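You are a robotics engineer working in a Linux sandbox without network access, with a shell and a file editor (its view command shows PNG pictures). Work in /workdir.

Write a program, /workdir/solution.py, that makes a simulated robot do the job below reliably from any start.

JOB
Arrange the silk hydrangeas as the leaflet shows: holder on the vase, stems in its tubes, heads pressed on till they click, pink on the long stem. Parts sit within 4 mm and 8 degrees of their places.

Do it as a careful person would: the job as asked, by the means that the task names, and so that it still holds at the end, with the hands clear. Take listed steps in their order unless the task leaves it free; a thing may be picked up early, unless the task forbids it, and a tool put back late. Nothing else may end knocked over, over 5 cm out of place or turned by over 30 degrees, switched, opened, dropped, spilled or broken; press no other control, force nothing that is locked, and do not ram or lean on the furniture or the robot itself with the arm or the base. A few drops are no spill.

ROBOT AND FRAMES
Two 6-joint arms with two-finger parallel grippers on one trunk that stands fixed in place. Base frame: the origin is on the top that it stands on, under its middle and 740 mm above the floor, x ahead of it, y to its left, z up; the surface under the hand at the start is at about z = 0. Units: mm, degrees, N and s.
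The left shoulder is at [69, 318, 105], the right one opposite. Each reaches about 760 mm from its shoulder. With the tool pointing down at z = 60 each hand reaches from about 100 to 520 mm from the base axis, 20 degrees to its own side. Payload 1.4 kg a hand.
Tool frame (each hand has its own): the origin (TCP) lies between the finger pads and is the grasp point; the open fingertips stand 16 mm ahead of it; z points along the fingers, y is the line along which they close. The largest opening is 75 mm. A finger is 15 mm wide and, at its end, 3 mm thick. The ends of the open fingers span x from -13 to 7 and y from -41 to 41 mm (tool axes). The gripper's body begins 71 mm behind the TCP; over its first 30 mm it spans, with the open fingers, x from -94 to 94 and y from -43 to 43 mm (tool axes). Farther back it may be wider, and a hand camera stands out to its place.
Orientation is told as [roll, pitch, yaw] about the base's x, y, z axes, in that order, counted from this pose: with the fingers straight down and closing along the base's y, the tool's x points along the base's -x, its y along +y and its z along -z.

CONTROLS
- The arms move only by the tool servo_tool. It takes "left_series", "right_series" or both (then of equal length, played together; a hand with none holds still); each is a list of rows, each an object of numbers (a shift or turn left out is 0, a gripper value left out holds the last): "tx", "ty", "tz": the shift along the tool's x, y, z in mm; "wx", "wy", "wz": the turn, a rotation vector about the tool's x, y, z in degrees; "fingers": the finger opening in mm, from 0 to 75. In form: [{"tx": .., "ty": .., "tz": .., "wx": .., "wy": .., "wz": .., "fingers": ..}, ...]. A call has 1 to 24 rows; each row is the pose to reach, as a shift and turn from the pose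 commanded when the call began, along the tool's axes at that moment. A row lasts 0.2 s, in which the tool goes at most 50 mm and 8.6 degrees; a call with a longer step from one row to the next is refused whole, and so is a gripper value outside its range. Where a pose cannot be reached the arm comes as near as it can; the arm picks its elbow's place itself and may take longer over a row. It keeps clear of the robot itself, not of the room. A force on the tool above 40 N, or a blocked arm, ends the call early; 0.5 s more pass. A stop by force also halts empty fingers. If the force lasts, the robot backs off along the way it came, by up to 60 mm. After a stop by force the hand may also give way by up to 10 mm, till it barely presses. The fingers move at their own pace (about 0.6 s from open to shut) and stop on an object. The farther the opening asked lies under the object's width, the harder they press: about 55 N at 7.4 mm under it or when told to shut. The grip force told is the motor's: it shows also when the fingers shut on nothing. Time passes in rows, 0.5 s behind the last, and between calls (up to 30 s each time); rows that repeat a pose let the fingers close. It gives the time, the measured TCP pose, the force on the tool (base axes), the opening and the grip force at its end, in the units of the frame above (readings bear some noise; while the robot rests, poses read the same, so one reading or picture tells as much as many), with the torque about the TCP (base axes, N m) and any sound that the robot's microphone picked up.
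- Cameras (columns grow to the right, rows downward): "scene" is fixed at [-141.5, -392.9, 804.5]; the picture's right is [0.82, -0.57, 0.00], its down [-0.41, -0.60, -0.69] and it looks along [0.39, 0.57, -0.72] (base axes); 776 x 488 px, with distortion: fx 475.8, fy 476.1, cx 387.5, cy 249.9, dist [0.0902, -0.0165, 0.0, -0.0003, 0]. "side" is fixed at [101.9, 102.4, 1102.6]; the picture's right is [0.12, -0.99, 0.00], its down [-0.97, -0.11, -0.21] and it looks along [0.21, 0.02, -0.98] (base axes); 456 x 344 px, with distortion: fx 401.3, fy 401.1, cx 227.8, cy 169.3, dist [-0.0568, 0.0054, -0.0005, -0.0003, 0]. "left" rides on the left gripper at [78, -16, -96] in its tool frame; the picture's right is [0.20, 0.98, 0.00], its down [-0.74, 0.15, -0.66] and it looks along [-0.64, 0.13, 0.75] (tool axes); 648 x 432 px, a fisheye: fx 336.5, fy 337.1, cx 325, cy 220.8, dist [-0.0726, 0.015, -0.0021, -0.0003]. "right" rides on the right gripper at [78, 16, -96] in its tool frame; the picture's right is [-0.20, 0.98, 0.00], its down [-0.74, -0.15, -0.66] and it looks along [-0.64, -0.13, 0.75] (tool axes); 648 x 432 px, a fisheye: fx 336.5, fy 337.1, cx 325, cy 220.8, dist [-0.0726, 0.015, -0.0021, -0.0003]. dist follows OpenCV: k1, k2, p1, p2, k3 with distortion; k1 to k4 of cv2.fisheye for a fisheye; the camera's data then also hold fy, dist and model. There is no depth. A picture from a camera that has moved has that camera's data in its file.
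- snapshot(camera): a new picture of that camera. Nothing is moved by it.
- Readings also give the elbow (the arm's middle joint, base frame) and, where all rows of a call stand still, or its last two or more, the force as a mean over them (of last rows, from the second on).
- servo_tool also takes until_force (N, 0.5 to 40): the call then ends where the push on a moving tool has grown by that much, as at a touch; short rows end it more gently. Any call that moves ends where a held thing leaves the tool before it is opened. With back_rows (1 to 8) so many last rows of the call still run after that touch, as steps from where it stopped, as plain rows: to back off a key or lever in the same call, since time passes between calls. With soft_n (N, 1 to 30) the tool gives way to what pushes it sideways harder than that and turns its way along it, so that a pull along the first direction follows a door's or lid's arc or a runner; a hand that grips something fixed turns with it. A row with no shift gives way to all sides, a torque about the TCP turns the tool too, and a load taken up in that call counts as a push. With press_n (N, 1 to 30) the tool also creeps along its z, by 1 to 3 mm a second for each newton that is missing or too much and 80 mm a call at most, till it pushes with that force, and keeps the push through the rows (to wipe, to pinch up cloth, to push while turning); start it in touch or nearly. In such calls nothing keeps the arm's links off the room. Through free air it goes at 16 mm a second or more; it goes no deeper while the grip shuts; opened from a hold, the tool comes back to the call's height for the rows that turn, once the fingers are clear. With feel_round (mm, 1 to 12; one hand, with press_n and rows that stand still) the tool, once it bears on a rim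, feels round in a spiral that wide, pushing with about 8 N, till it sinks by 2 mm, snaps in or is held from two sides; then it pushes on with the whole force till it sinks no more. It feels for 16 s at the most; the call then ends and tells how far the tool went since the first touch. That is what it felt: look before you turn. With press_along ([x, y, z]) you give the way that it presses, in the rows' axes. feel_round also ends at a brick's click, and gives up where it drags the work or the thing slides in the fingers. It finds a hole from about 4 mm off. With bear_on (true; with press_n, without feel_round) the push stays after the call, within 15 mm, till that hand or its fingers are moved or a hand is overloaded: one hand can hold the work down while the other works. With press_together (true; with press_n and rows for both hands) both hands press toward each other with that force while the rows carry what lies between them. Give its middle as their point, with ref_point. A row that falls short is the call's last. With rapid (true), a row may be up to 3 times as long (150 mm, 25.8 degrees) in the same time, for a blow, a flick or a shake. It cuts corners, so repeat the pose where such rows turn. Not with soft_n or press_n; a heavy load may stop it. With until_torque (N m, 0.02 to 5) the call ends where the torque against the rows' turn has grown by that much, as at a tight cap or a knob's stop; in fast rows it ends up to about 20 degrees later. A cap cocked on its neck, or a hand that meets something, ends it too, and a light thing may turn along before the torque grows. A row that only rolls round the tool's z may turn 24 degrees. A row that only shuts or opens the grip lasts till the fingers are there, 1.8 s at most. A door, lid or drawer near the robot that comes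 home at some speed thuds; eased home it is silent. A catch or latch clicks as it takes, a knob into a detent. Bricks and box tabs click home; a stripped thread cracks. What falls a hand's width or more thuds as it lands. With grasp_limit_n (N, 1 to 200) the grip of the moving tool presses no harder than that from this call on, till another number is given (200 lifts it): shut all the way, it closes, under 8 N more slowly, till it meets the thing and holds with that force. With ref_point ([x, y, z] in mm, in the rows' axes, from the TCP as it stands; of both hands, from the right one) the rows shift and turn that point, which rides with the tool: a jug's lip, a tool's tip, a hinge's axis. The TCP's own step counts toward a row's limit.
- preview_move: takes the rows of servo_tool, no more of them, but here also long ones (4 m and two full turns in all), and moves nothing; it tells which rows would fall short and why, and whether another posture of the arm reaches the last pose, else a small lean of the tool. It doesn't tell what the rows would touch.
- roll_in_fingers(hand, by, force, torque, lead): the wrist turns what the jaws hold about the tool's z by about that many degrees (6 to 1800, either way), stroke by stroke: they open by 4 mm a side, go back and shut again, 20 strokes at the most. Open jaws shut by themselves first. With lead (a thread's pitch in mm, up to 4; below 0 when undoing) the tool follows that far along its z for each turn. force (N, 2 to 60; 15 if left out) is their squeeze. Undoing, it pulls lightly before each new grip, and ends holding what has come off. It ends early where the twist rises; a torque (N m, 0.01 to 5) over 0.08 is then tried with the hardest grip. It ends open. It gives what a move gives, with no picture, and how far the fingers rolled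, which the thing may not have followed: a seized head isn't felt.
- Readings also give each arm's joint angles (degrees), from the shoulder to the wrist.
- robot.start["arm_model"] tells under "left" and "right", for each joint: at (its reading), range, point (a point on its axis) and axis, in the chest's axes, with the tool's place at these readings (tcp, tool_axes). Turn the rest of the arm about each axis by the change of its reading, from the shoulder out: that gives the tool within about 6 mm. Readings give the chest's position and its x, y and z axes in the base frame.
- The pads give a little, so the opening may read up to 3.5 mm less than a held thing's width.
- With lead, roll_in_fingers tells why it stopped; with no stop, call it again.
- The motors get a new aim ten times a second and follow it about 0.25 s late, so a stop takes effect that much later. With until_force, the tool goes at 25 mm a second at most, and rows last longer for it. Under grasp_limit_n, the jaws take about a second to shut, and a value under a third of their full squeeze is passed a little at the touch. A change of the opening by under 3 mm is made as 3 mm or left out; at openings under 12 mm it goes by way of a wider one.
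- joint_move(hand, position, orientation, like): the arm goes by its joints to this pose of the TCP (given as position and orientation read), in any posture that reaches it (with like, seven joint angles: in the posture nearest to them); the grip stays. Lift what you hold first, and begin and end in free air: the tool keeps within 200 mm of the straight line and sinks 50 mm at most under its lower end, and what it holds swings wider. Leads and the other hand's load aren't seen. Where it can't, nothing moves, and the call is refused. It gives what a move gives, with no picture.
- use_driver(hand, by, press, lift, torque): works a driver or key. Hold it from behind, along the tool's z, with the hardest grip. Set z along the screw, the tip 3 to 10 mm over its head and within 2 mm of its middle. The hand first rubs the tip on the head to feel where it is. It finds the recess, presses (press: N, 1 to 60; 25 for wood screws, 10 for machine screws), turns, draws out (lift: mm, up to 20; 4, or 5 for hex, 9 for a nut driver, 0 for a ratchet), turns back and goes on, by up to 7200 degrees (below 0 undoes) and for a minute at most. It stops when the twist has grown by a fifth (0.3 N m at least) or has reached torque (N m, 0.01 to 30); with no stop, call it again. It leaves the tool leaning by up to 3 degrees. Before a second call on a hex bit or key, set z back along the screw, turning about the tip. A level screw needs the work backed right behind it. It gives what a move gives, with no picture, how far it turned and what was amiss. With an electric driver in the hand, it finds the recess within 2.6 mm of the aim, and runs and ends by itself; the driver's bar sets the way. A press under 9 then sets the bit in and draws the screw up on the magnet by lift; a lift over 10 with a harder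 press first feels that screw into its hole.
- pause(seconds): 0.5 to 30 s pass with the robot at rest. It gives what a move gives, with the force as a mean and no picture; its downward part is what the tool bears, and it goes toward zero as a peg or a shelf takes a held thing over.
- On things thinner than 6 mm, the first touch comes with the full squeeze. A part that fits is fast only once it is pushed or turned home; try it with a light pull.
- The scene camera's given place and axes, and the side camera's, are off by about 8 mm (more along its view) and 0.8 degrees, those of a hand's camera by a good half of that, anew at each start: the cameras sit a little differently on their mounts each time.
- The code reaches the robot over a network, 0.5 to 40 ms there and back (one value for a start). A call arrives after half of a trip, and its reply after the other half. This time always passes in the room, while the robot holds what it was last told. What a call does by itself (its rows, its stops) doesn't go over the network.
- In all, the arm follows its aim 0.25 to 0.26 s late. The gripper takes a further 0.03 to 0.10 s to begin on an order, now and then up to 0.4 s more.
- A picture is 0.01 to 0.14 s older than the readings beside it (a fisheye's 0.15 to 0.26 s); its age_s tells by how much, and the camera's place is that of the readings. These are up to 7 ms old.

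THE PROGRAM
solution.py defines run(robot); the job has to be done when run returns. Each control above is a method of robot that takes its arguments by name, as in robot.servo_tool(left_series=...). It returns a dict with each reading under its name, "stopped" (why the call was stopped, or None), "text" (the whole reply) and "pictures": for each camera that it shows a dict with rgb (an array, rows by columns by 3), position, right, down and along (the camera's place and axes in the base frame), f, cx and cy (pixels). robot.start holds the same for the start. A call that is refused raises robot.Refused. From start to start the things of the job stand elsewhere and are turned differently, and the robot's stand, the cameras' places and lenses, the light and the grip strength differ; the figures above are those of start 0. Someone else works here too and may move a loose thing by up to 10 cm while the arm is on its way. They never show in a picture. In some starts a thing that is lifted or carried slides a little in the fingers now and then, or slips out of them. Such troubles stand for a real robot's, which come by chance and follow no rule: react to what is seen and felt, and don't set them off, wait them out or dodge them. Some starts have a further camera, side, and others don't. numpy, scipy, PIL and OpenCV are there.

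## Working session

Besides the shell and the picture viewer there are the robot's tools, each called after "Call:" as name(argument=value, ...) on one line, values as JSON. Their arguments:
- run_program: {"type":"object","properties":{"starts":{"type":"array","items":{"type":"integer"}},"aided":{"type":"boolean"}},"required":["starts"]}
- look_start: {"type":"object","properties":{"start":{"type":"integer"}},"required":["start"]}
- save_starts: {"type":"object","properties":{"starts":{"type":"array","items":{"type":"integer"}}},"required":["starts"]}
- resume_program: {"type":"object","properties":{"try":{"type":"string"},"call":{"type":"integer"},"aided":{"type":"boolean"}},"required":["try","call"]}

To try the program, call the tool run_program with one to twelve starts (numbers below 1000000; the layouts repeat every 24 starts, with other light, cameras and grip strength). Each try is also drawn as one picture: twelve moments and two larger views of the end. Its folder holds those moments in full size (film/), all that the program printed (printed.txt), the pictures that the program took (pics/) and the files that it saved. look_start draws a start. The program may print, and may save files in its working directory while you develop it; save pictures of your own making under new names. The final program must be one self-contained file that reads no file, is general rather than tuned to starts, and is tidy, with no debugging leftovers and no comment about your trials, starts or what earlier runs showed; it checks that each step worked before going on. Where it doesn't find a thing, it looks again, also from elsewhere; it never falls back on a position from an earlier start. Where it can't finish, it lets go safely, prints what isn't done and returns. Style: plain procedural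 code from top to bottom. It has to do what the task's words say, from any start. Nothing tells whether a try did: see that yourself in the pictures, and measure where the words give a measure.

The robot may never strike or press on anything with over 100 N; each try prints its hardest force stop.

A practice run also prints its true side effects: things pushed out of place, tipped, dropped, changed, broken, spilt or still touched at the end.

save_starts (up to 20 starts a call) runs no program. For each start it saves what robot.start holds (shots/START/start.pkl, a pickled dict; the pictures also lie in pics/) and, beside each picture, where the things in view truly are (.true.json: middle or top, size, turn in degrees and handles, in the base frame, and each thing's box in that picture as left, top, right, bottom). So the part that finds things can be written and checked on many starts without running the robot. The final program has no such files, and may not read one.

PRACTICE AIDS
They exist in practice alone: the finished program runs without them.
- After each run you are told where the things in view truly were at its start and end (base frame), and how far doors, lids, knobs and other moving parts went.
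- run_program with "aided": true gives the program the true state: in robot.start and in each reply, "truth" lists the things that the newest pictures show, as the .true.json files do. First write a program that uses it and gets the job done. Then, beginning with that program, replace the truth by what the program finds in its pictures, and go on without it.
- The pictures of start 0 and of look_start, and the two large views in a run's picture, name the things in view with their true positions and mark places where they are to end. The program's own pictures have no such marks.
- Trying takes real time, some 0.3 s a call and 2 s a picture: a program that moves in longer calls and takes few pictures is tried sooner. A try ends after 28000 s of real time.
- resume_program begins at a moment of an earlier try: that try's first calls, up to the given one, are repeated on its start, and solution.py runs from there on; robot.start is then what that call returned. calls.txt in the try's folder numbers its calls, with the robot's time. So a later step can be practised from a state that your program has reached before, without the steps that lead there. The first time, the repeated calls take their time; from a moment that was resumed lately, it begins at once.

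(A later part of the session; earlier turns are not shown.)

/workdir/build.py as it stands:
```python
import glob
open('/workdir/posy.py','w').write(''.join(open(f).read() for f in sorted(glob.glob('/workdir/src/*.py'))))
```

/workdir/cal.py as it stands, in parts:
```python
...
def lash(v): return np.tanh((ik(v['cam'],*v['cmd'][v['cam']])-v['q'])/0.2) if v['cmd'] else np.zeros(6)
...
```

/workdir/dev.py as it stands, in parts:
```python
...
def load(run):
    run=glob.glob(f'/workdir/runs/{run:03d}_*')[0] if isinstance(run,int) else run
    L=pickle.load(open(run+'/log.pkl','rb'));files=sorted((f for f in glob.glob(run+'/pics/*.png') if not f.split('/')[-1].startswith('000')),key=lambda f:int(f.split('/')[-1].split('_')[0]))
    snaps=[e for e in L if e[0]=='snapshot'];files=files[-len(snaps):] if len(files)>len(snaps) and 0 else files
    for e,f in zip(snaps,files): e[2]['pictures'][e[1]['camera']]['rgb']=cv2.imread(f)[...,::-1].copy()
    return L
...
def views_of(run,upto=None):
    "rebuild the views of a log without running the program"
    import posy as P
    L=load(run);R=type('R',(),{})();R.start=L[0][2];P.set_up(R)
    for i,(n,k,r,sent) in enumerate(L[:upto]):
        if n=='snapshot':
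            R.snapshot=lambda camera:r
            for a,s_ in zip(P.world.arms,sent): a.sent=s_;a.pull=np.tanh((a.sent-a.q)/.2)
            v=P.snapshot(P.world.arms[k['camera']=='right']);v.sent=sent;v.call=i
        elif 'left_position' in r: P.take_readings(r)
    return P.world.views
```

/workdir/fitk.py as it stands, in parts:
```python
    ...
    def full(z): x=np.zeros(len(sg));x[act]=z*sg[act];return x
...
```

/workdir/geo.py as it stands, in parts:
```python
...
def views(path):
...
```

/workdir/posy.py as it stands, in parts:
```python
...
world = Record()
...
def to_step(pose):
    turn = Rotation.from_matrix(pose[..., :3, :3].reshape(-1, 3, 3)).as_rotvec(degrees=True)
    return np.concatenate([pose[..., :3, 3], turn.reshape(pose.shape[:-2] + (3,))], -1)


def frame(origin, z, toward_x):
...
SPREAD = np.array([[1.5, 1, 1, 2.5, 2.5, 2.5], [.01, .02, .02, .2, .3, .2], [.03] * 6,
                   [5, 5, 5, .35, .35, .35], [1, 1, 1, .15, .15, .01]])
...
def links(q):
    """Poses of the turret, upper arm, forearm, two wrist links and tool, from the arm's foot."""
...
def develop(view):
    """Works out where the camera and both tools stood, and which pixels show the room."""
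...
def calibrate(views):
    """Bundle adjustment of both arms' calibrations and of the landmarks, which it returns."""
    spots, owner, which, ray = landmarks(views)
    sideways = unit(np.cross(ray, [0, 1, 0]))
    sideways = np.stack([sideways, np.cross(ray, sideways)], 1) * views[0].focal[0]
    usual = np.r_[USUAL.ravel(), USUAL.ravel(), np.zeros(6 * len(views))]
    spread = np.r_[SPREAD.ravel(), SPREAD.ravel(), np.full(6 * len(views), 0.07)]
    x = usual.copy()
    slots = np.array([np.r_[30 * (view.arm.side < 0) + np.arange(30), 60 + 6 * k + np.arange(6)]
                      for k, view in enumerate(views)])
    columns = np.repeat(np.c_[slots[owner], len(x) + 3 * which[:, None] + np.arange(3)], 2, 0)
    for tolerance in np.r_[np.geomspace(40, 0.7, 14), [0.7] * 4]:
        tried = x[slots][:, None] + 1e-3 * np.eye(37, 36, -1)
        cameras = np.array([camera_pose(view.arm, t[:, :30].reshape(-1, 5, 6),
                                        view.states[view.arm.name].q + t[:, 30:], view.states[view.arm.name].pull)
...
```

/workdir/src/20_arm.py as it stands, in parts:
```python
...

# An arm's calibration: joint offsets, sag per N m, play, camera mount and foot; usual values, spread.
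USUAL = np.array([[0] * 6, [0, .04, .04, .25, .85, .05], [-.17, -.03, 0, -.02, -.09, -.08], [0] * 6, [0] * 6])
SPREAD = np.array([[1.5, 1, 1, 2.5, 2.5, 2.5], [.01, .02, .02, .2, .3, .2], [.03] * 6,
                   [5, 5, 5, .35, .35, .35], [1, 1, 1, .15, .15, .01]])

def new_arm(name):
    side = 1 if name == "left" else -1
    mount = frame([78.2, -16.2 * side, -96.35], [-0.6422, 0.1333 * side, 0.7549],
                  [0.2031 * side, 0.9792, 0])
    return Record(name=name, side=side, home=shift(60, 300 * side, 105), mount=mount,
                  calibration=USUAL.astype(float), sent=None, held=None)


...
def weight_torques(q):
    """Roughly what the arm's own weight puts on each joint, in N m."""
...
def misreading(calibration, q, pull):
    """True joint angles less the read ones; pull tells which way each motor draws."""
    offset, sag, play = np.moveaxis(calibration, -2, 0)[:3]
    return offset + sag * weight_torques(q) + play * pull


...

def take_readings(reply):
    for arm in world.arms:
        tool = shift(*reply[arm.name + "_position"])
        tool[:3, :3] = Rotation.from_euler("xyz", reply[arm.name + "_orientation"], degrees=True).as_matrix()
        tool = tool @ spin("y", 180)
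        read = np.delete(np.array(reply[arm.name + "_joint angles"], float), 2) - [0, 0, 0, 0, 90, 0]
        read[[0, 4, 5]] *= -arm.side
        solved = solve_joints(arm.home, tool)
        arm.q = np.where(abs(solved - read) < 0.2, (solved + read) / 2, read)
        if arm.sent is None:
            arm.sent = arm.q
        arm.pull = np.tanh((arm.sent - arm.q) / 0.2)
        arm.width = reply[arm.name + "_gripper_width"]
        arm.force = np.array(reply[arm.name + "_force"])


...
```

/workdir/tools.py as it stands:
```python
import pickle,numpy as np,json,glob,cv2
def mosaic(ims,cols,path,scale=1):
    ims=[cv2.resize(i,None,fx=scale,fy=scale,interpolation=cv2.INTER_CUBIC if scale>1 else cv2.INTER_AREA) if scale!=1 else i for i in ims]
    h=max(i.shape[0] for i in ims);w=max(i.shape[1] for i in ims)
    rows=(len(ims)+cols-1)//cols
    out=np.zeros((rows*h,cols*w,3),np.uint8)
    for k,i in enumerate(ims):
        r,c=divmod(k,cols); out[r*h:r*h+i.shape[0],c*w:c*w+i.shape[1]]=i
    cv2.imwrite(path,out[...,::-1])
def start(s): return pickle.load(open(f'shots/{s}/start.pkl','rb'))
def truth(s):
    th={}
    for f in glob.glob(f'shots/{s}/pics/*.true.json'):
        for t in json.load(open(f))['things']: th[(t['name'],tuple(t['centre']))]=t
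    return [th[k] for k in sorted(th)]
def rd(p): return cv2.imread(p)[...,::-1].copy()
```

Call:
run_program(starts=[2,3,5,6,7,8,10,11])

```text
start 2: the program ran to its end; ended at 213 s after 128 calls; force stops 0; side effects: none; picture: runs/009_start2/film.png
truly, at the start (base frame, mm): posy vase middle [331.0, 190.0, 40.0], turned -24.0 degrees; stem holder middle [254.0, -95.0, 35.0], turned -123.0 degrees; long flower stem middle [404.0, 512.0, 38.0], turned 132.0 degrees; short flower stem middle [272.0, 557.0, 21.0], turned -97.0 degrees; short flower stem middle [205.0, 359.0, 20.0], turned 151.0 degrees; hydrangea head middle [304.0, -191.0, 56.0], turned -83.0 degrees; hydrangea head middle [407.0, -52.0, 56.0], turned -83.0 degrees; hydrangea head middle [423.0, -176.0, 56.0], turned -83.0 degrees; parts board middle [354.0, 416.0, 17.0], turned -89.0 degrees; parts board middle [355.0, -119.0, 15.0], turned -83.0 degrees; leaflet middle [623.0, 199.0, 133.0], turned -88.0 degrees
truly, at the end (base frame, mm): posy vase middle [331.0, 190.0, 40.0], turned -24.0 degrees; stem holder middle [254.0, -95.0, 35.0], turned -123.0 degrees; long flower stem middle [404.0, 512.0, 38.0], turned 132.0 degrees; short flower stem middle [272.0, 557.0, 21.0], turned -97.0 degrees; short flower stem middle [205.0, 359.0, 20.0], turned 151.0 degrees; hydrangea head middle [304.0, -191.0, 56.0], turned -83.0 degrees; hydrangea head middle [407.0, -52.0, 56.0], turned -83.0 degrees; hydrangea head middle [423.0, -176.0, 56.0], turned -83.0 degrees; leaflet middle [623.0, 199.0, 133.0], turned -88.0 degrees; parts board middle [355.0, -119.0, 15.0], turned -83.0 degrees; parts board middle [354.0, 416.0, 17.0], turned -89.0 degrees
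truly, parts that move: hall door lever turns from 0 (shut) to 40 (open) degrees: -0 at the start, -0 to -0 on the way, -0 at the end
calls 129 pics 57 real 331 robot 275

start 3: the program ran to its end; ended at 214 s after 128 calls; force stops 0; side effects: none; picture: runs/009_start3/film.png
truly, at the start (base frame, mm): posy vase middle [303.0, 194.0, 40.0], turned 111.0 degrees; stem holder middle [205.0, -175.0, 31.0], turned -127.0 degrees; long flower stem middle [278.0, 510.0, 38.0], turned -152.0 degrees; short flower stem middle [177.0, 307.0, 19.0], turned -110.0 degrees; short flower stem middle [213.0, 552.0, 20.0], turned 79.0 degrees; hydrangea head middle [296.0, -242.0, 56.0], turned -86.0 degrees; hydrangea head middle [406.0, -109.0, 56.0], turned -86.0 degrees; hydrangea head middle [416.0, -233.0, 56.0], turned -86.0 degrees; parts board middle [351.0, -173.0, 15.0], turned -86.0 degrees; parts board middle [319.0, 425.0, 17.0], turned -86.0 degrees; leaflet middle [582.0, 192.0, 133.0], turned -88.0 degrees
truly, at the end (base frame, mm): posy vase middle [303.0, 194.0, 40.0], turned 111.0 degrees; stem holder middle [205.0, -175.0, 31.0], turned -127.0 degrees; long flower stem middle [278.0, 510.0, 38.0], turned -152.0 degrees; short flower stem middle [177.0, 307.0, 19.0], turned -110.0 degrees; short flower stem middle [213.0, 552.0, 20.0], turned 79.0 degrees; hydrangea head middle [296.0, -242.0, 56.0], turned -86.0 degrees; hydrangea head middle [406.0, -109.0, 56.0], turned -86.0 degrees; hydrangea head middle [416.0, -233.0, 56.0], turned -86.0 degrees; leaflet middle [582.0, 192.0, 133.0], turned -88.0 degrees; parts board middle [351.0, -173.0, 15.0], turned -86.0 degrees; parts board middle [319.0, 425.0, 17.0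], turned -86.0 degrees
truly, parts that move: hall door lever turns from 0 (shut) to 40 (open) degrees: -0 at the start, -0 to -0 on the way, -0 at the end
calls 129 pics 57 real 347 robot 283

start 5: the program ran to its end; ended at 215 s after 128 calls; force stops 0; side effects: none; picture: runs/009_start5/film.png
truly, at the start (base frame, mm): posy vase middle [372.0, -55.0, 40.0], turned -162.0 degrees; stem holder middle [205.0, -181.0, 32.0], turned -44.0 degrees; long flower stem middle [545.0, 321.0, 31.0], turned 8.0 degrees; short flower stem middle [160.0, 348.0, 19.0], turned 153.0 degrees; short flower stem middle [221.0, 183.0, 20.0], turned -142.0 degrees; hydrangea head middle [272.0, -329.0, 56.0], turned -94.0 degrees; hydrangea head middle [402.0, -214.0, 56.0], turned -94.0 degrees; hydrangea head middle [392.0, -339.0, 56.0], turned -94.0 degrees; parts board middle [364.0, 250.0, 17.0], turned -94.0 degrees; parts board middle [337.0, -269.0, 15.0], turned -94.0 degrees; leaflet middle [621.0, 2.0, 133.0], turned -88.0 degrees
truly, at the end (base frame, mm): posy vase middle [372.0, -55.0, 40.0], turned -162.0 degrees; stem holder middle [205.0, -181.0, 32.0], turned -44.0 degrees; long flower stem middle [545.0, 321.0, 31.0], turned 8.0 degrees; short flower stem middle [160.0, 348.0, 19.0], turned 153.0 degrees; short flower stem middle [221.0, 183.0, 20.0], turned -142.0 degrees; hydrangea head middle [272.0, -329.0, 56.0], turned -94.0 degrees; hydrangea head middle [402.0, -214.0, 56.0], turned -94.0 degrees; hydrangea head middle [392.0, -339.0, 56.0], turned -94.0 degrees; parts board middle [337.0, -269.0, 15.0], turned -94.0 degrees; parts board middle [364.0, 250.0, 17.0], turned -94.0 degrees; leaflet middle [621.0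, 2.0, 133.0], turned -88.0 degrees
calls 129 pics 57 real 335 robot 277

start 6: the program ran to its end; ended at 212 s after 128 calls; force stops 0; side effects: none; picture: runs/009_start6/film.png
truly, at the start (base frame, mm): posy vase middle [313.0, 177.0, 40.0], turned 149.0 degrees; stem holder middle [179.0, -148.0, 35.0], turned -171.0 degrees; long flower stem middle [429.0, 259.0, 31.0], turned -78.0 degrees; short flower stem middle [239.0, 403.0, 27.0], turned -99.0 degrees; short flower stem middle [287.0, 325.0, 27.0], turned 17.0 degrees; hydrangea head middle [229.0, -280.0, 56.0], turned -93.0 degrees; hydrangea head middle [355.0, -162.0, 56.0], turned -93.0 degrees; hydrangea head middle [349.0, -286.0, 56.0], turned -93.0 degrees; parts board middle [292.0, -218.0, 15.0], turned -93.0 degrees; parts board middle [306.0, 420.0, 17.0], turned -89.0 degrees; leaflet middle [575.0, 131.0, 133.0], turned -88.0 degrees
truly, at the end (base frame, mm): posy vase middle [313.0, 177.0, 40.0], turned 149.0 degrees; stem holder middle [179.0, -148.0, 35.0], turned -171.0 degrees; long flower stem middle [429.0, 259.0, 31.0], turned -78.0 degrees; short flower stem middle [239.0, 403.0, 27.0], turned -99.0 degrees; short flower stem middle [287.0, 325.0, 27.0], turned 17.0 degrees; hydrangea head middle [229.0, -280.0, 56.0], turned -93.0 degrees; hydrangea head middle [355.0, -162.0, 56.0], turned -93.0 degrees; hydrangea head middle [349.0, -286.0, 56.0], turned -93.0 degrees; leaflet middle [575.0, 131.0, 133.0], turned -88.0 degrees; parts board middle [292.0, -218.0, 15.0], turned -93.0 degrees; parts board middle [306.0, 420.0, 17.0], turned -89.0 degrees
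truly, parts that move: hall door lever turns from 0 (shut) to 40 (open) degrees: -0 at the start, -0 to -0 on the way, -0 at the end
calls 129 pics 57 real 333 robot 277

start 7: the program ran to its end; ended at 210 s after 128 calls; force stops 0; side effects: none; picture: runs/009_start7/film.png
truly, at the start (base frame, mm): posy vase middle [352.0, 211.0, 40.0], turned 88.0 degrees; stem holder middle [301.0, -94.0, 33.0], turned -125.0 degrees; long flower stem middle [241.0, 636.0, 14.0], turned -31.0 degrees; short flower stem middle [217.0, 509.0, 21.0], turned 19.0 degrees; short flower stem middle [286.0, 420.0, 31.0], turned 147.0 degrees; hydrangea head middle [346.0, -261.0, 56.0], turned -101.0 degrees; hydrangea head middle [488.0, -162.0, 56.0], turned -101.0 degrees; hydrangea head middle [463.0, -285.0, 56.0], turned -101.0 degrees; parts board middle [417.0, -209.0, 15.0], turned -101.0 degrees; parts board middle [353.0, 457.0, 17.0], turned -92.0 degrees; leaflet middle [606.0, 194.0, 133.0], turned -92.0 degrees
truly, at the end (base frame, mm): posy vase middle [352.0, 211.0, 40.0], turned 88.0 degrees; stem holder middle [301.0, -94.0, 33.0], turned -125.0 degrees; long flower stem middle [241.0, 636.0, 14.0], turned -31.0 degrees; short flower stem middle [217.0, 509.0, 21.0], turned 19.0 degrees; short flower stem middle [286.0, 420.0, 31.0], turned 147.0 degrees; hydrangea head middle [346.0, -261.0, 56.0], turned -101.0 degrees; hydrangea head middle [488.0, -162.0, 56.0], turned -101.0 degrees; hydrangea head middle [463.0, -285.0, 56.0], turned -101.0 degrees; parts board middle [417.0, -209.0, 15.0], turned -101.0 degrees; leaflet middle [606.0, 194.0, 133.0], turned -92.0 degrees; parts board middle [353.0, 457.0, 17.0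], turned -92.0 degrees
truly, parts that move: hall door lever turns from 0 (shut) to 40 (open) degrees: -0 at the start, -0 to -0 on the way, -0 at the end
calls 129 pics 57 real 328 robot 271

start 8: the program ran to its end; ended at 213 s after 128 calls; force stops 0; side effects: none; picture: runs/009_start8/film.png
truly, at the start (base frame, mm): posy vase middle [395.0, 185.0, 40.0], turned -173.0 degrees; stem holder middle [272.0, -217.0, 31.0], turned 117.0 degrees; long flower stem middle [345.0, 302.0, 31.0], turned -58.0 degrees; short flower stem middle [206.0, 621.0, 24.0], turned 174.0 degrees; short flower stem middle [188.0, 517.0, 25.0], turned 173.0 degrees; hydrangea head middle [363.0, -246.0, 56.0], turned -85.0 degrees; hydrangea head middle [472.0, -112.0, 56.0], turned -85.0 degrees; hydrangea head middle [483.0, -237.0, 56.0], turned -85.0 degrees; parts board middle [418.0, -177.0, 15.0], turned -85.0 degrees; leaflet middle [591.0, 190.0, 133.0], turned -87.0 degrees; parts board middle [319.0, 496.0, 17.0], turned -101.0 degrees
truly, at the end (base frame, mm): posy vase middle [395.0, 185.0, 40.0], turned -173.0 degrees; stem holder middle [272.0, -217.0, 31.0], turned 117.0 degrees; long flower stem middle [345.0, 302.0, 31.0], turned -58.0 degrees; short flower stem middle [206.0, 621.0, 24.0], turned 174.0 degrees; short flower stem middle [188.0, 517.0, 25.0], turned 173.0 degrees; hydrangea head middle [363.0, -246.0, 56.0], turned -85.0 degrees; hydrangea head middle [472.0, -112.0, 56.0], turned -85.0 degrees; hydrangea head middle [483.0, -237.0, 56.0], turned -85.0 degrees; leaflet middle [591.0, 190.0, 133.0], turned -87.0 degrees; parts board middle [418.0, -177.0, 15.0], turned -85.0 degrees; parts board middle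 [319.0, 496.0, 17.0], turned -101.0 degrees
truly, parts that move: hall door lever turns from 0 (shut) to 40 (open) degrees: -0 at the start, -0 to -0 on the way, -0 at the end
calls 129 pics 57 real 343 robot 282

start 10: the program ran to its end; ended at 211 s after 128 calls; force stops 0; side effects: none; picture: runs/009_start10/film.png
truly, at the start (base frame, mm): posy vase middle [383.0, 196.0, 40.0], turned -70.0 degrees; stem holder middle [246.0, -65.0, 35.0], turned -45.0 degrees; long flower stem middle [575.0, 481.0, 31.0], turned -40.0 degrees; short flower stem middle [262.0, 475.0, 27.0], turned -67.0 degrees; short flower stem middle [257.0, 318.0, 19.0], turned -5.0 degrees; hydrangea head middle [306.0, -235.0, 56.0], turned -89.0 degrees; hydrangea head middle [423.0, -108.0, 56.0], turned -89.0 degrees; hydrangea head middle [426.0, -233.0, 56.0], turned -89.0 degrees; parts board middle [365.0, -169.0, 15.0], turned -89.0 degrees; parts board middle [319.0, 499.0, 17.0], turned -88.0 degrees; leaflet middle [629.0, 178.0, 133.0], turned -92.0 degrees
truly, at the end (base frame, mm): posy vase middle [383.0, 196.0, 40.0], turned -70.0 degrees; stem holder middle [246.0, -65.0, 35.0], turned -45.0 degrees; long flower stem middle [575.0, 481.0, 31.0], turned -40.0 degrees; short flower stem middle [262.0, 475.0, 27.0], turned -67.0 degrees; short flower stem middle [257.0, 318.0, 19.0], turned -5.0 degrees; hydrangea head middle [306.0, -235.0, 56.0], turned -89.0 degrees; hydrangea head middle [423.0, -108.0, 56.0], turned -89.0 degrees; hydrangea head middle [426.0, -233.0, 56.0], turned -89.0 degrees; parts board middle [365.0, -169.0, 15.0], turned -89.0 degrees; leaflet middle [629.0, 178.0, 133.0], turned -92.0 degrees;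 parts board middle [319.0, 499.0, 17.0], turned -88.0 degrees
truly, parts that move: hall door lever turns from 0 (shut) to 40 (open) degrees: -0 at the start, -0 to -0 on the way, -0 at the end
calls 129 pics 57 real 316 robot 274

start 11: the program ran to its end; ended at 214 s after 128 calls; force stops 0; side effects: none; picture: runs/009_start11/film.png
truly, at the start (base frame, mm): posy vase middle [390.0, 172.0, 40.0], turned 63.0 degrees; stem holder middle [209.0, -6.0, 31.0], turned -153.0 degrees; long flower stem middle [354.0, 567.0, 38.0], turned -165.0 degrees; short flower stem middle [239.0, 536.0, 33.0], turned -37.0 degrees; short flower stem middle [298.0, 306.0, 21.0], turned -43.0 degrees; hydrangea head middle [281.0, -130.0, 56.0], turned -99.0 degrees; hydrangea head middle [419.0, -25.0, 56.0], turned -99.0 degrees; hydrangea head middle [400.0, -149.0, 56.0], turned -99.0 degrees; parts board middle [331.0, 491.0, 17.0], turned -81.0 degrees; leaflet middle [622.0, 171.0, 133.0], turned -87.0 degrees; parts board middle [350.0, -75.0, 15.0], turned -99.0 degrees
truly, at the end (base frame, mm): posy vase middle [390.0, 172.0, 40.0], turned 63.0 degrees; stem holder middle [209.0, -6.0, 31.0], turned -153.0 degrees; long flower stem middle [354.0, 567.0, 38.0], turned -165.0 degrees; short flower stem middle [239.0, 536.0, 33.0], turned -37.0 degrees; short flower stem middle [298.0, 306.0, 21.0], turned -43.0 degrees; hydrangea head middle [281.0, -130.0, 56.0], turned -99.0 degrees; hydrangea head middle [419.0, -25.0, 56.0], turned -99.0 degrees; hydrangea head middle [400.0, -149.0, 56.0], turned -99.0 degrees; leaflet middle [622.0, 171.0, 133.0], turned -87.0 degrees; parts board middle [350.0, -75.0, 15.0], turned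 -99.0 degrees; parts board middle [331.0, 491.0, 17.0], turned -81.0 degrees
truly, parts that move: hall door lever turns from 0 (shut) to 40 (open) degrees: -0 at the start, -0 to -0 on the way, -0 at the end
calls 129 pics 57 real 345 robot 284
```

```bash
cd /workdir && cat > t3.py <<'EOF'
import dev,posy,inspect,sys,pickle
from posy import *
src=inspect.getsource(posy.calibrate).replace("np.full(6 * len(views), 0.07)","np.r_[np.full(6*34,.05),np.tile([.5,.05,.05,.1,.5,.5],len(views)-34)]")
exec(src,posy.__dict__)
out=[]
for s in (2,5,8):
    V=dev.views_of(f'runs/009_start{s}')
    for v in V[34:]: v.states['left'].pull=np.zeros(6)
    posy.calibrate(V);x=world.debug[0];e=x[60:].reshape(-1,6)[34:]
    q=np.array([v.states['left'].q for v in V[34:]]);c=np.array([v.sent[0] for v in V[34:]]);out.append((q,c,e))
    print('start',s)
    for j in (0,4,5):
        print(' J',j+1,'cmd ',(c-c[0])[:,j]);print('     read',(q-c[0])[:,j]);print('     true',(q+e-c[0])[:,j]);print('     err ',e[:,j])
pickle.dump(out,open('tmp/lash.pkl','wb'))
EOF
time python t3.py
```

```text
start 2
 J 1 cmd  [ 0.    0.16  0.33  0.49  0.66  0.49  0.33  0.16  0.   -0.16 -0.33 -0.49 -0.66 -0.82 -0.66 -0.49 -0.33 -0.16  0.    0.16  0.33  0.49  0.66]
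     read [ 0.1   0.29  0.37  0.38  0.42  0.39  0.3   0.18  0.16  0.15  0.   -0.09 -0.52 -0.58 -0.59 -0.51 -0.46 -0.3  -0.28 -0.31  0.07  0.2   0.21]
     true [ 0.22  0.21  0.22  0.21  0.22  0.23  0.22  0.22  0.22  0.2   0.1  -0.01 -0.48 -0.49 -0.52 -0.52 -0.52 -0.51 -0.48 -0.48 -0.17 -0.03 -0.01]
     err  [ 0.12 -0.08 -0.15 -0.17 -0.2  -0.16 -0.08  0.04  0.06  0.05  0.1   0.09  0.04  0.1   0.07 -0.01 -0.06 -0.21 -0.2  -0.18 -0.24 -0.23 -0.22]
 J 5 cmd  [ 0.    0.24  0.48  0.72  0.96  0.72  0.48  0.24  0.   -0.24 -0.48 -0.72 -0.96 -1.2  -0.96 -0.72 -0.48 -0.24  0.    0.24  0.48  0.72  0.96]
     read [-0.8  -0.2  -0.03  0.38  0.48  0.44  0.49  0.44  0.37  0.36  0.07 -0.25 -0.68 -0.71 -0.81 -0.82 -0.86 -0.62 -0.51 -0.62 -0.1   0.26  0.29]
     true [-0.93 -0.34 -0.19  0.29  0.4   0.4   0.38  0.39  0.38  0.37 -0.02 -0.33 -0.73 -0.75 -0.92 -0.91 -0.91 -0.76 -0.64 -0.66 -0.22  0.13  0.2 ]
     err  [-0.13 -0.15 -0.16 -0.09 -0.08 -0.03 -0.1  -0.05  0.01  0.   -0.09 -0.08 -0.05 -0.04 -0.11 -0.09 -0.04 -0.13 -0.13 -0.04 -0.12 -0.13 -0.09]
 J 6 cmd  [ 0.    0.24  0.48  0.72  0.96  0.72  0.48  0.24  0.   -0.24 -0.48 -0.72 -0.96 -1.2  -0.96 -0.72 -0.48 -0.24  0.    0.24  0.48  0.72  0.96]
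     read [-0.84 -0.25 -0.04  0.44  0.53  0.5   0.45  0.46  0.41  0.4   0.21 -0.19 -0.54 -0.76 -0.82 -0.84 -0.82 -0.78 -0.65 -0.56 -0.34  0.16  0.26]
     true [-0.83 -0.26  0.02  0.4   0.54  0.54  0.52  0.52  0.53  0.51  0.33 -0.02 -0.45 -0.68 -0.78 -0.77 -0.77 -0.76 -0.68 -0.56 -0.38  0.15  0.25]
     err  [ 0.01 -0.01  0.05 -0.03  0.01  0.04  0.07  0.06  0.11  0.1   0.13  0.17  0.08  0.09  0.04  0.07  0.05  0.01 -0.03 -0.   -0.04 -0.01 -0.01]
start 5
 J 1 cmd  [ 0.    0.16  0.33  0.49  0.66  0.49  0.33  0.16  0.   -0.16 -0.33 -0.49 -0.66 -0.82 -0.66 -0.49 -0.33 -0.16  0.    0.16  0.33  0.49  0.66]
     read [ 0.12  0.18  0.32  0.4   0.42  0.5   0.28  0.32  0.12  0.12  0.12  0.   -0.15 -0.46 -0.46 -0.41 -0.47 -0.39 -0.19 -0.11 -0.09  0.03  0.09]
     true [ 0.2   0.19  0.18  0.19  0.18  0.19  0.19  0.19  0.18  0.17  0.17  0.07 -0.09 -0.39 -0.41 -0.42 -0.43 -0.43 -0.43 -0.42 -0.43 -0.29 -0.26]
     err  [ 0.08  0.   -0.14 -0.21 -0.24 -0.31 -0.09 -0.12  0.05  0.05  0.05  0.07  0.07  0.07  0.05 -0.    0.04 -0.04 -0.24 -0.32 -0.34 -0.31 -0.35]
 J 5 cmd  [ 0.    0.24  0.48  0.72  0.96  0.72  0.48  0.24  0.   -0.24 -0.48 -0.72 -0.96 -1.2  -0.96 -0.72 -0.48 -0.24  0.    0.24  0.48  0.72  0.96]
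     read [-0.7  -0.63 -0.1   0.12  0.4   0.58  0.49  0.53  0.28  0.21  0.21 -0.2  -0.32 -0.8  -0.8  -0.75 -0.8  -0.73 -0.61 -0.33 -0.17  0.21  0.2 ]
     true [-0.91 -0.76 -0.29 -0.05  0.21  0.39  0.39  0.39  0.24  0.16  0.16 -0.23 -0.37 -0.88 -0.89 -0.89 -0.9  -0.9  -0.87 -0.57 -0.4  -0.    0.  ]
     err  [-0.21 -0.13 -0.19 -0.17 -0.19 -0.2  -0.11 -0.14 -0.04 -0.04 -0.05 -0.03 -0.05 -0.08 -0.09 -0.14 -0.1  -0.17 -0.25 -0.24 -0.24 -0.21 -0.2 ]
 J 6 cmd  [ 0.    0.24  0.48  0.72  0.96  0.72  0.48  0.24  0.   -0.24 -0.48 -0.72 -0.96 -1.2  -0.96 -0.72 -0.48 -0.24  0.    0.24  0.48  0.72  0.96]
     read [-0.54 -0.35 -0.13  0.18  0.57  0.59  0.49  0.5   0.37  0.19  0.06 -0.11 -0.45 -0.69 -0.64 -0.64 -0.64 -0.62 -0.54 -0.12 -0.11 -0.03  0.37]
     true [-0.62 -0.41 -0.22  0.1   0.47  0.49  0.49  0.49  0.41  0.23  0.11 -0.05 -0.43 -0.65 -0.66 -0.65 -0.66 -0.66 -0.66 -0.22 -0.22 -0.14  0.21]
     err  [-0.08 -0.06 -0.09 -0.08 -0.1  -0.1   0.   -0.    0.05  0.04  0.06  0.06  0.01  0.04 -0.02 -0.01 -0.02 -0.04 -0.12 -0.09 -0.11 -0.11 -0.16]
start 8
 J 1 cmd  [ 0.    0.16  0.33  0.49  0.66  0.49  0.33  0.16  0.   -0.16 -0.33 -0.49 -0.66 -0.82 -0.66 -0.49 -0.33 -0.16  0.    0.16  0.33  0.49  0.66]
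     read [ 0.26  0.25  0.36  0.47  0.44  0.39  0.3   0.27  0.19  0.21  0.1  -0.34 -0.42 -0.64 -0.61 -0.57 -0.45 -0.32 -0.32 -0.13 -0.04  0.2   0.31]
     true [ 0.33  0.32  0.32  0.3   0.31  0.31  0.31  0.3   0.3   0.29  0.17 -0.24 -0.34 -0.53 -0.55 -0.55 -0.55 -0.55 -0.54 -0.4  -0.33 -0.11  0.04]
     err  [ 0.07  0.07 -0.05 -0.17 -0.13 -0.08  0.01  0.03  0.11  0.08  0.07  0.1   0.07  0.12  0.06  0.02 -0.09 -0.22 -0.23 -0.27 -0.29 -0.31 -0.27]
 J 5 cmd  [ 0.    0.24  0.48  0.72  0.96  0.72  0.48  0.24  0.   -0.24 -0.48 -0.72 -0.96 -1.2  -0.96 -0.72 -0.48 -0.24  0.    0.24  0.48  0.72  0.96]
     read [-0.5  -0.51 -0.06  0.15  0.08  0.15  0.15  0.14  0.09  0.12 -0.02 -0.69 -0.65 -0.98 -0.86 -0.93 -0.82 -0.74 -0.72 -0.12  0.01  0.27  0.33]
     true [-0.71 -0.66 -0.23 -0.12 -0.08 -0.03 -0.02 -0.02 -0.01 -0.02 -0.11 -0.74 -0.73 -0.95 -1.   -0.99 -0.93 -0.94 -0.89 -0.34 -0.23  0.03  0.1 ]
     err  [-0.21 -0.15 -0.17 -0.27 -0.16 -0.18 -0.17 -0.15 -0.1  -0.14 -0.09 -0.05 -0.07  0.03 -0.14 -0.07 -0.11 -0.2  -0.17 -0.21 -0.24 -0.25 -0.24]
 J 6 cmd  [ 0.    0.24  0.48  0.72  0.96  0.72  0.48  0.24  0.   -0.24 -0.48 -0.72 -0.96 -1.2  -0.96 -0.72 -0.48 -0.24  0.    0.24  0.48  0.72  0.96]
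     read [-0.31 -0.27 -0.21  0.21  0.55  0.54  0.49  0.5   0.45  0.1  -0.13 -0.4  -0.79 -0.96 -0.95 -0.95 -0.93 -0.78 -0.76 -0.16  0.07  0.39  0.66]
     true [-0.35 -0.33 -0.26  0.09  0.49  0.51  0.5   0.5   0.5   0.17 -0.15 -0.36 -0.73 -0.77 -0.94 -0.93 -0.92 -0.84 -0.81 -0.3  -0.    0.24  0.54]
     err  [-0.04 -0.06 -0.05 -0.12 -0.06 -0.03  0.    0.01  0.05  0.06 -0.02  0.05  0.06  0.19  0.01  0.02  0.01 -0.06 -0.05 -0.14 -0.08 -0.15 -0.12]
real	2m55.122s
user	3m40.785s
sys	0m4.347s
```

```bash
cd /workdir && python - <<'EOF'
s=open('src/20_arm.py').read()
s=s.replace('''def take_readings(reply):
''','''def take_readings(reply):
    """Notes each arm's motor angles, and at which end of its play each joint rests."""
''')
s=s.replace('''        arm.q = np.where(abs(solved - read) < 0.2, (solved + read) / 2, read)
        if arm.sent is None:
            arm.sent = arm.q
        arm.pull = np.tanh((arm.sent - arm.q) / 0.2)
''','''        q = np.where(abs(solved - read) < 0.2, (solved + read) / 2, read)
        if arm.q is not None:
            arm.pull = np.clip(arm.pull + (q - arm.q) / PLAY, -1, 1)
        arm.q, arm.sent = q, q if arm.sent is None else arm.sent
''')
s=s.replace("calibration=USUAL.astype(float), sent=None, held=None)","calibration=USUAL.astype(float), q=None, sent=None, pull=np.zeros(6), held=None)")
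s=s.replace("\n# An arm's calibration","PLAY = np.array([0.17, 0.1, 0.1, 0.1, 0.09, 0.08])\n\n# An arm's calibration")
open('src/20_arm.py','w').write(s)
s=open('dev.py').read()
s=s.replace("a.sent=s_;a.pull=np.tanh((a.sent-a.q)/.2)","a.sent=s_")
open('dev.py','w').write(s)
EOF
python build.py; cat > cache.py <<'EOF'
import os;os.environ['OMP_NUM_THREADS']='1';os.environ['OPENBLAS_NUM_THREADS']='1'
import dev,posy,sys,pickle,glob,time
from posy import *
cv2.setNumThreads(1)
for run in sys.argv[1:]:
    t=time.time();V=dev.views_of(run)[:34];spots=calibrate(V);x,miss,*_=world.debug
    pickle.dump(([a.calibration for a in world.arms],spots),open(run+'/cal2.pkl','wb'))
    print(run,'%.0fs'%(time.time()-t),np.median(norm(miss,axis=1)).round(3),x[60:].reshape(-1,6).std(0)*100,x[24:30],x[12:18])
EOF
cat >> dev.py <<'EOF'
def surveyed(run):
    import posy as P
    V=views_of(run)[:34];del P.world.views[34:];c,spots=pickle.load(open(run+'/cal2.pkl','rb'))
    for a,k in zip(P.world.arms,c): a.calibration=k
    for v in V: P.develop(v)
    return V,spots
RUNS=sorted(glob.glob('/workdir/runs/00[89]_*'),key=lambda r:int(r.split('start')[1]))
def truth(run):
    import tools
    return tools.truth(int(run.split('start')[1])%24)
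EOF
(python cache.py runs/008_* runs/009_start{2,3} &  python cache.py runs/009_start{5,6,7,8,10,11}; wait)
```

```text
runs/008_start0 16s 0.231 [3.96 3.24 2.33 3.38 4.03 3.12] [ 0.04  0.8   0.02  0.15 -0.07  0.  ] [-0.16 -0.04 -0.01 -0.01 -0.09 -0.07]
runs/008_start1 23s 0.291 [3.77 2.76 2.69 2.9  4.41 3.79] [ 0.12 -0.29 -0.55  0.11  0.28  0.  ] [-0.16 -0.02  0.   -0.01 -0.08 -0.06]
runs/008_start4 22s 0.292 [5.99 3.91 2.84 4.12 6.08 4.37] [ 0.07 -0.77 -0.51 -0.07 -0.27  0.  ] [-0.15 -0.03 -0.   -0.03 -0.07 -0.08]
runs/009_start2 17s 0.241 [ 6.24  2.98  3.1   3.15 10.67  6.81] [-0.01  2.2   0.94 -0.1   0.23 -0.  ] [-0.16 -0.03 -0.   -0.04 -0.04 -0.06]
runs/009_start3 22s 0.293 [5.91 3.88 2.55 2.93 5.68 4.01] [ 0.07 -0.17  0.19  0.12 -0.18  0.  ] [-0.15 -0.03 -0.   -0.02 -0.08 -0.06]
runs/009_start5 17s 0.293 [4.79 3.01 2.49 3.29 4.88 4.  ] [ 0.1  -2.08 -0.15 -0.02  0.02  0.  ] [-0.16 -0.01  0.   -0.02 -0.09 -0.07]
runs/009_start6 18s 0.271 [3.97 2.5  2.33 2.99 2.88 3.08] [-0.1  -0.03  0.51 -0.05 -0.01 -0.  ] [-0.15 -0.03 -0.   -0.03 -0.08 -0.08]
runs/009_start7 18s 0.285 [4.97 2.86 2.67 2.37 4.65 3.52] [ 0.13 -2.56 -0.46 -0.12 -0.13  0.  ] [-0.16 -0.01  0.01 -0.03 -0.1  -0.06]
runs/009_start8 20s 0.26 [3.58 1.93 2.46 3.24 4.01 3.33] [-0.03 -0.24  0.37 -0.14  0.25 -0.  ] [-0.16 -0.03 -0.01 -0.03 -0.09 -0.07]
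runs/009_start10 20s 0.245 [5.82 3.46 3.44 3.78 9.67 7.61] [-0.26  2.45  1.76 -0.02  0.51 -0.  ] [-0.14 -0.02 -0.01 -0.08 -0.03 -0.07]
runs/009_start11 22s 0.242 [6.36 2.09 2.05 3.33 6.18 4.76] [ 0.03  0.32  0.02 -0.12  0.05 -0.  ] [-0.15 -0.03 -0.   -0.02 -0.06 -0.08]
```

```bash
cd /workdir && cat > t4.py <<'EOF'
import os;os.environ['OMP_NUM_THREADS']='1';os.environ['OPENBLAS_NUM_THREADS']='1'
import dev,posy,sys,pickle,glob,time,copy
from posy import *
cv2.setNumThreads(1);lm=posy.landmarks;S0=SPREAD.copy()
for run in sys.argv[1:]:
    V=dev.views_of(run)[:34];L=lm(V);posy.landmarks=lambda v:copy.deepcopy(L)
    for name in ('play','base','tanh+base'):
        SPREAD[4]=[3,3,3,.4,.4,.01] if 'base' in name else S0[4]
        if 'tanh' in name:
            for v in V: s=v.states[v.arm.name];s.pull=np.tanh((v.sent[v.arm.side<0]-s.q)/.2)
        calibrate(V);x,miss,*_=world.debug;e=x[60:].reshape(-1,6)
        print(run,name,np.median(norm(miss,axis=1)).round(3),e[:17].std(0)*100,e[17:].std(0)*100,x[24:29])
        if name=='base': print(x[:60].reshape(10,6)[[0,1,3,5,6,8]].reshape(2,-1));print((e[:,4]*100).round());print(np.array([(v.sent[v.arm.side<0]-v.states[v.arm.name].q)[4]*100 for v in V]).round())
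EOF
(python t4.py runs/009_start2 >tmp/o1 &  python t4.py runs/009_start10 >tmp/o2; wait); cat tmp/o1 tmp/o2
```

```text
runs/009_start2 play 0.241 [6.18 2.85 2.66 2.81 8.34 5.42] [ 6.3   3.11  3.47  3.46 12.59  7.96] [-0.01  2.2   0.94 -0.1   0.23]
runs/009_start2 base 0.242 [6.23 2.68 2.48 2.73 8.15 5.56] [ 6.1   3.22  3.46  3.32 12.5   7.98] [-0.06  2.78  1.36 -0.11  0.25]
[[-0.12 -0.36 -0.01 -4.   -0.85  0.02  0.    0.05  0.04  0.13  0.87  0.08  3.21 -1.65  0.03 -0.43  0.08  0.02]
 [-0.02  0.46 -0.25 -4.63 -0.95  5.6  -0.    0.04  0.04  0.09  0.76  0.08  4.27  1.92  3.66 -0.15 -0.17 -0.06]]
[  0.  10. -24.   8.  -3.  -3.   2.  -5.   9.  -0.  10.  -1.   4.  -7.   7.  -4.  -3.  -4.  -7.  42.  -8.  -2.   0.  -3.   5. -21.   7.  -8.   7.  -5.   7.  -4.  -0.
  -5.]
[ -49.  101.  -16.  -44.   41.   55.   52.   84.  -11.  -92.   58.   74.  -61.  -82.   73.   62.  -50.   70. -116.   53.   53.  -76.  -92. -116.  -57.   96.   98.  -58.
  -76.   88.   71.  -41.  -84.   58.]
runs/009_start2 tanh+base 0.241 [4.84 2.27 2.75 2.49 6.89 5.91] [ 7.36  3.    3.78  3.47 12.69  8.18] [-0.05  2.64  1.26 -0.1   0.25]
runs/009_start10 play 0.245 [ 7.13  3.28  3.76  4.68 13.3  10.22] [4.12 3.63 3.07 2.59 3.23 3.36] [-0.26  2.45  1.76 -0.02  0.51]
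runs/009_start10 base 0.243 [ 7.19  3.32  3.47  4.5  13.09 10.23] [3.86 3.33 2.94 2.66 2.87 3.15] [-2.08  3.13  2.65 -0.03  0.57]
[[-2.74 -0.6   0.54 -6.71  0.06  1.22  0.    0.04  0.04  0.09  0.93  0.15 -1.54 -0.51  3.86  0.25 -0.3  -0.21]
 [-2.7   0.59 -0.21  0.61 -1.86  3.54 -0.    0.04  0.04  0.21  0.76  0.07  3.42 -4.7  -5.97 -0.47  0.24  0.25]]
[  0.   9. -42.   2.   4.  -4.  -2.  -2.  27.  -2.   5.  -4.   0.  -4.  13.  -5.   5.   3.  -2.   7.  -6.   4.   0.  -3.  -0.   2.  -0.  -2.  -1.  -3.   1.   1.   1.
  -1.]
[ -77.  102.  -47.  -61.   64.   54.   70.   58. -107. -111.   59.   74.  -84.  -96.   60.  101.  -58.   50.  -99.   36.   55.  -54.  -47.  -95.  -74.   51.  108.  -44.
  -73.   71.   78.  -85.  -74.   45.]
runs/009_start10 tanh+base 0.243 [ 6.76  3.2   3.97  4.76 12.76 10.39] [4.77 3.25 2.99 2.62 3.49 3.81] [-2.08  3.14  2.74 -0.02  0.59]
```

```bash
cd /workdir && cat > t5.py <<'EOF'
import dev,sys
from posy import *
for run in ('runs/009_start2','runs/009_start10'):
    L=dev.load(run);V=dev.views_of(run)[:34];out=[]
    for v in V:
        p=L[v.call][2]['pictures'][v.arm.name];T=np.eye(4);T[:3,:3]=np.c_[p['right'],p['down'],p['along']];T[:3,3]=p['position'];u,_,w=np.linalg.svd(T[:3,:3]);T[:3,:3]=u@w
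        q=v.states[v.arm.name].q;out.append(to_step(inv(v.arm.home@links(q)[-1])@T@inv(frame([0,0,0],v.arm.mount[:3,2],v.arm.mount[:3,0]))))
    out=np.array(out);print(out[:17].mean(0),out[:17].std(0),out[17:].mean(0),out[17:].std(0));print((out[:17]-np.median(out[:17],0))[[1,2,3,8]],(out[17:]-np.median(out[17:],0))[[1,2,3,8]])
print({k:v for k,v in p.items() if k!='rgb'});print(L[v.call][2].keys(),L[v.call][2]['text'])
print([ (np.round(e[2]['t'],1) if 't' in e[2] else e[0]) for e in L[:20]])
import tools
tools.mosaic([V[2].rgb,V[19].rgb,V[8].rgb],3,'tmp/a.png')
EOF
python t5.py
```

```text
[ 78.59 -16.15 -97.18   0.03  -0.06  -0.02] [0.89 0.58 0.29 0.06 0.06 0.04] [ 78.3   16.03 -97.14   0.04  -0.04  -0.03] [0.35 0.28 0.21 0.07 0.05 0.04]
[[-1.37 -0.29 -0.42 -0.1   0.05  0.01]
 [ 0.17  0.35  0.11  0.05  0.03  0.05]
 [ 0.64  0.    0.58  0.02 -0.03  0.06]
 [-0.78 -1.1  -0.02 -0.04 -0.08  0.02]] [[-0.02  0.13  0.06 -0.13 -0.07 -0.05]
 [-0.14 -0.31 -0.08  0.05  0.    0.03]
 [ 0.42 -0.15  0.12 -0.01 -0.    0.01]
 [-0.31  0.37  0.   -0.15  0.1   0.04]]
[ 78.31 -16.5  -96.75  -0.03  -0.06   0.  ] [0.83 0.63 0.39 0.04 0.04 0.03] [ 78.16  15.94 -96.87   0.01  -0.07  -0.04] [0.37 0.4  0.24 0.04 0.04 0.03]
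[[-0.58  1.38  0.31  0.    0.02 -0.02]
 [ 0.54 -0.4   0.07  0.   -0.05 -0.01]
 [ 0.3  -0.7  -0.12  0.02 -0.04 -0.07]
 [-1.34  0.1   0.36 -0.04  0.04  0.01]] [[ 0.23  0.56 -0.42 -0.02  0.06 -0.01]
 [-0.17  0.01  0.01 -0.05 -0.02  0.02]
 [ 0.   -0.42 -0.07 -0.02 -0.    0.  ]
 [ 0.16  0.21 -0.46  0.03  0.05 -0.01]]
{'position': array([ 255.3, -281.7,  224.6]), 'right': array([0.18, 0.98, 0.1 ]), 'down': array([ 0.38, -0.16,  0.91]), 'along': array([ 0.91, -0.13, -0.4 ]), 'f': 336.5, 'cx': 325.0, 'cy': 220.8, 'fy': 337.1, 'dist': array([-0.07,  0.01, -0.  , -0.  ]), 'model': 'fisheye', 'age_s': 0.218}
dict_keys(['stopped', 'text', 'taken', 'pictures']) taken
[np.float64(0.0), np.float64(1.9), np.float64(3.0), np.float64(4.7), np.float64(6.4), np.float64(7.7), np.float64(9.4), np.float64(14.9), np.float64(16.2), 'snapshot', np.float64(20.5), 'snapshot', np.float64(25.9), np.float64(28.4), 'snapshot', np.float64(31.7), 'snapshot', np.float64(34.9), 'snapshot', np.float64(38.6)]
```

View /workdir/tmp/a.png

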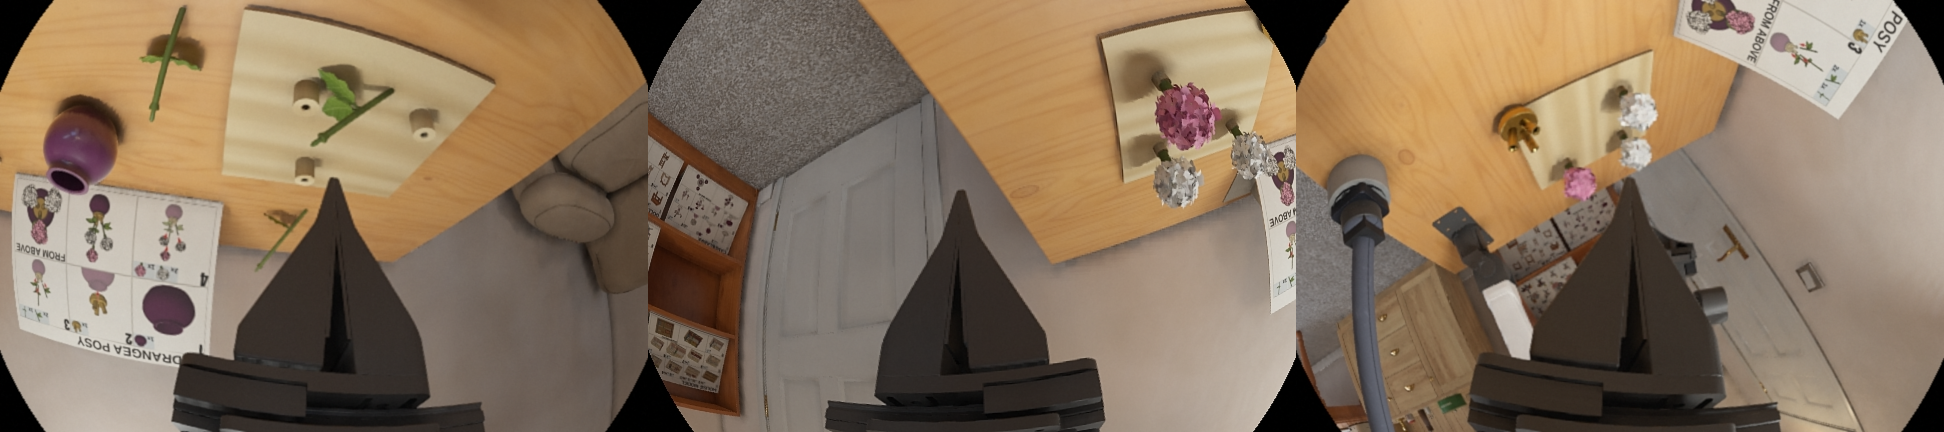

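```bash
cd /workdir && sed -i 's/\[1, 1, 1, .15, .15, .01\]/[2.5, 2.5, 2.5, .3, .3, .01]/' src/20_arm.py && python build.py && cat > t4.py <<'EOF'
import os;os.environ['OMP_NUM_THREADS']='1';os.environ['OPENBLAS_NUM_THREADS']='1'
import dev,posy,sys,pickle,glob,time,copy,inspect
from posy import *
cv2.setNumThreads(1);lm=posy.landmarks
exec(inspect.getsource(posy.calibrate).replace("np.full(6 * len(views), 0.07)","np.tile([.1,.05,.05,.07,.25,.15],len(views))"),posy.__dict__)
for run in sys.argv[1:]:
    V=dev.views_of(run)[:34];L=lm(V);posy.landmarks=lambda v:copy.deepcopy(L);pickle.dump(L,open(run+'/lm.pkl','wb'))
    posy.calibrate(V);x,miss,owner,*_=world.debug;e=x[60:].reshape(-1,6);n=np.bincount(owner,norm(miss,axis=1)<1,34);out=[]
    for v,ee,nn in zip(V,e,n):
        s=v.states[v.arm.name];out.append((s.q,s.pull,weight_torques(s.q),misreading(v.arm.calibration,s.q,s.pull)+ee-v.arm.calibration[0],v.sent[v.arm.side<0]-s.q,np.full(6,nn)))
    pickle.dump(np.array(out),open(run+'/err.pkl','wb'))
EOF
(python t4.py runs/008_* runs/009_start{2,3} &  python t4.py runs/009_start{5,6,7,8,10,11}; wait); python - <<'EOF'
import sys;sys.path.insert(0,'/workdir')
import dev,pickle,numpy as np
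np.set_printoptions(linewidth=200)
D=np.array([pickle.load(open(r+'/err.pkl','rb')) for r in dev.RUNS])
for j in (4,5):
  for h in (0,1):
    d=D[:,17*h:17*h+17];o=np.argsort(d[0,:,2,j]);o=o[np.median(d[:,o,5,0],0)>50]
    print('J',j+1,'tau ',(d[0,o,2,j]*100).round().astype(int));print('    pull',d[0,o,1,j].round().astype(int))
    if j==4 or h==0:
      for k in range(len(D)): print('        ',(d[k,o,3,j]*100).round().astype(int))
EOF
```

```text
J 5 tau  [-35 -15 -15  -6  -6  -1   0   0   3   4  12  13  21  33]
    pull [ 1  1  1  1 -1 -1 -1  1 -1  1 -1  1 -1 -1]
         [-55 -41 -16 -23 -10  27  11 -15   2  -4  25  28  30  42]
         [-57 -35 -10 -20 -12  27   5 -11  -1  11  22  19  30  38]
         [-24 -15 -23 -10 -34  21  -6 -10  15  11  20  29  13  35]
         [-31 -26 -22 -11 -15   9  12 -16   8 -12  31  27  25  21]
         [-41 -17 -38  -6 -16  15   8 -13  17  -7  25  31  30  31]
         [-56 -37 -28 -17  -3  22  15  -3  12   9  28  14  27  36]
         [-46 -22 -25  -8  -8   8  10  -9  16  -5  24   9  27  38]
         [-54 -41 -36 -12   2  20  17 -12  11  -2  24  26  29  39]
         [-50 -28 -23  -8  -1  29  12 -10   7   1  18  12  12  32]
         [-39 -27 -17 -10 -67  49   2  -9  -9  31   6  22  29  42]
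         [-35 -14 -22 -15 -15  10   5  -9  17  -5  19  26  18  25]
J 5 tau  [-33 -21 -14 -13 -12  -4  -3   0   0   1   6   6  15  19  36]
    pull [ 1  1  1 -1  1 -1  1 -1  1  1 -1  1 -1 -1 -1]
         [-29 -15 -13 -20 -32  -4 -11  16  -9 -10  18  -2  12  25  30]
         [-29 -32 -22 -18 -24   6  -6  20  -3 -10   8   4  20  23  33]
         [-23 -15 -19 -25 -18  -8 -10   8 -11 -35  19  52  14  27  26]
         [-33 -17 -10 -24 -21   0 -14  13  -3 -28  17  14   9  23  43]
         [-22 -27 -21 -11  -8 -16 -12  15  -2 -20   4  14  21  33  24]
         [-37 -26 -23 -21 -16   4  -2  17  -8 -15  11  13  16  17  33]
         [-29 -19 -19  -7 -26   1 -13  13 -17  -8  11   0  14  29  34]
         [-35 -30 -13 -33 -14  -1 -13   6 -11 -19  20  14  23  29  45]
         [-30 -22  -8 -12 -27   4 -22  10  -7 -10  13   3  20  19  36]
         [-36 -23 -11  -8 -24   8 -20  11  -9  -7  13   3  21  27  33]
         [-25 -30  -4 -28 -26 -12 -14  17  -4 -16  11  23  15  23  29]
J 6 tau  [-3 -3 -2 -1 -1 -1  0  0  0  0  1  2  2  3]
    pull [-1  1 -1  1  1  1 -1  1  1  1 -1 -1 -1 -1]
         [  1  -9   2 -13  -7  -4  10  -3   4  -4  16  -8   8   8]
         [ -3  -6   1  -2  -1   3   3   0  -7 -10  10 -13   0  13]
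         [ 13 -14  -4 -13  -4  -5  10   6   3  -5  11   1  -8  16]
         [ 11 -19   8  -4  -3 -13   1  -4  -2 -11  10   2   6   8]
         [  3 -10  -3  -9  -8  -4   0  -6  -8  -5  12   0  10  15]
         [ -3 -12   9  -7   1  -1 -14 -11  -6 -10  14   4  21   9]
         [  0 -17   4  -6 -12  -6  -5   3  -2  -4  19   0  11  10]
         [ -1 -16  10  -4  -5   6  -6   1  -6  -9  21   6   8   2]
         [  0  -9   4  -7  -1  -3   5  -2  -1 -14  22   5  16   3]
         [ 10 -20 -20   0  -3  -8   3  17 -12  -7  18  -7  -7  31]
         [  0 -14   7 -11  -4 -10   8   0  -1  -2  18  -2   4  18]
J 6 tau  [-3 -3 -2 -2 -1  0  0  0  0  1  1  1  2  3  3]
    pull [ 1  1  1  1  1 -1 -1 -1  1 -1 -1 -1  1 -1  1]
```

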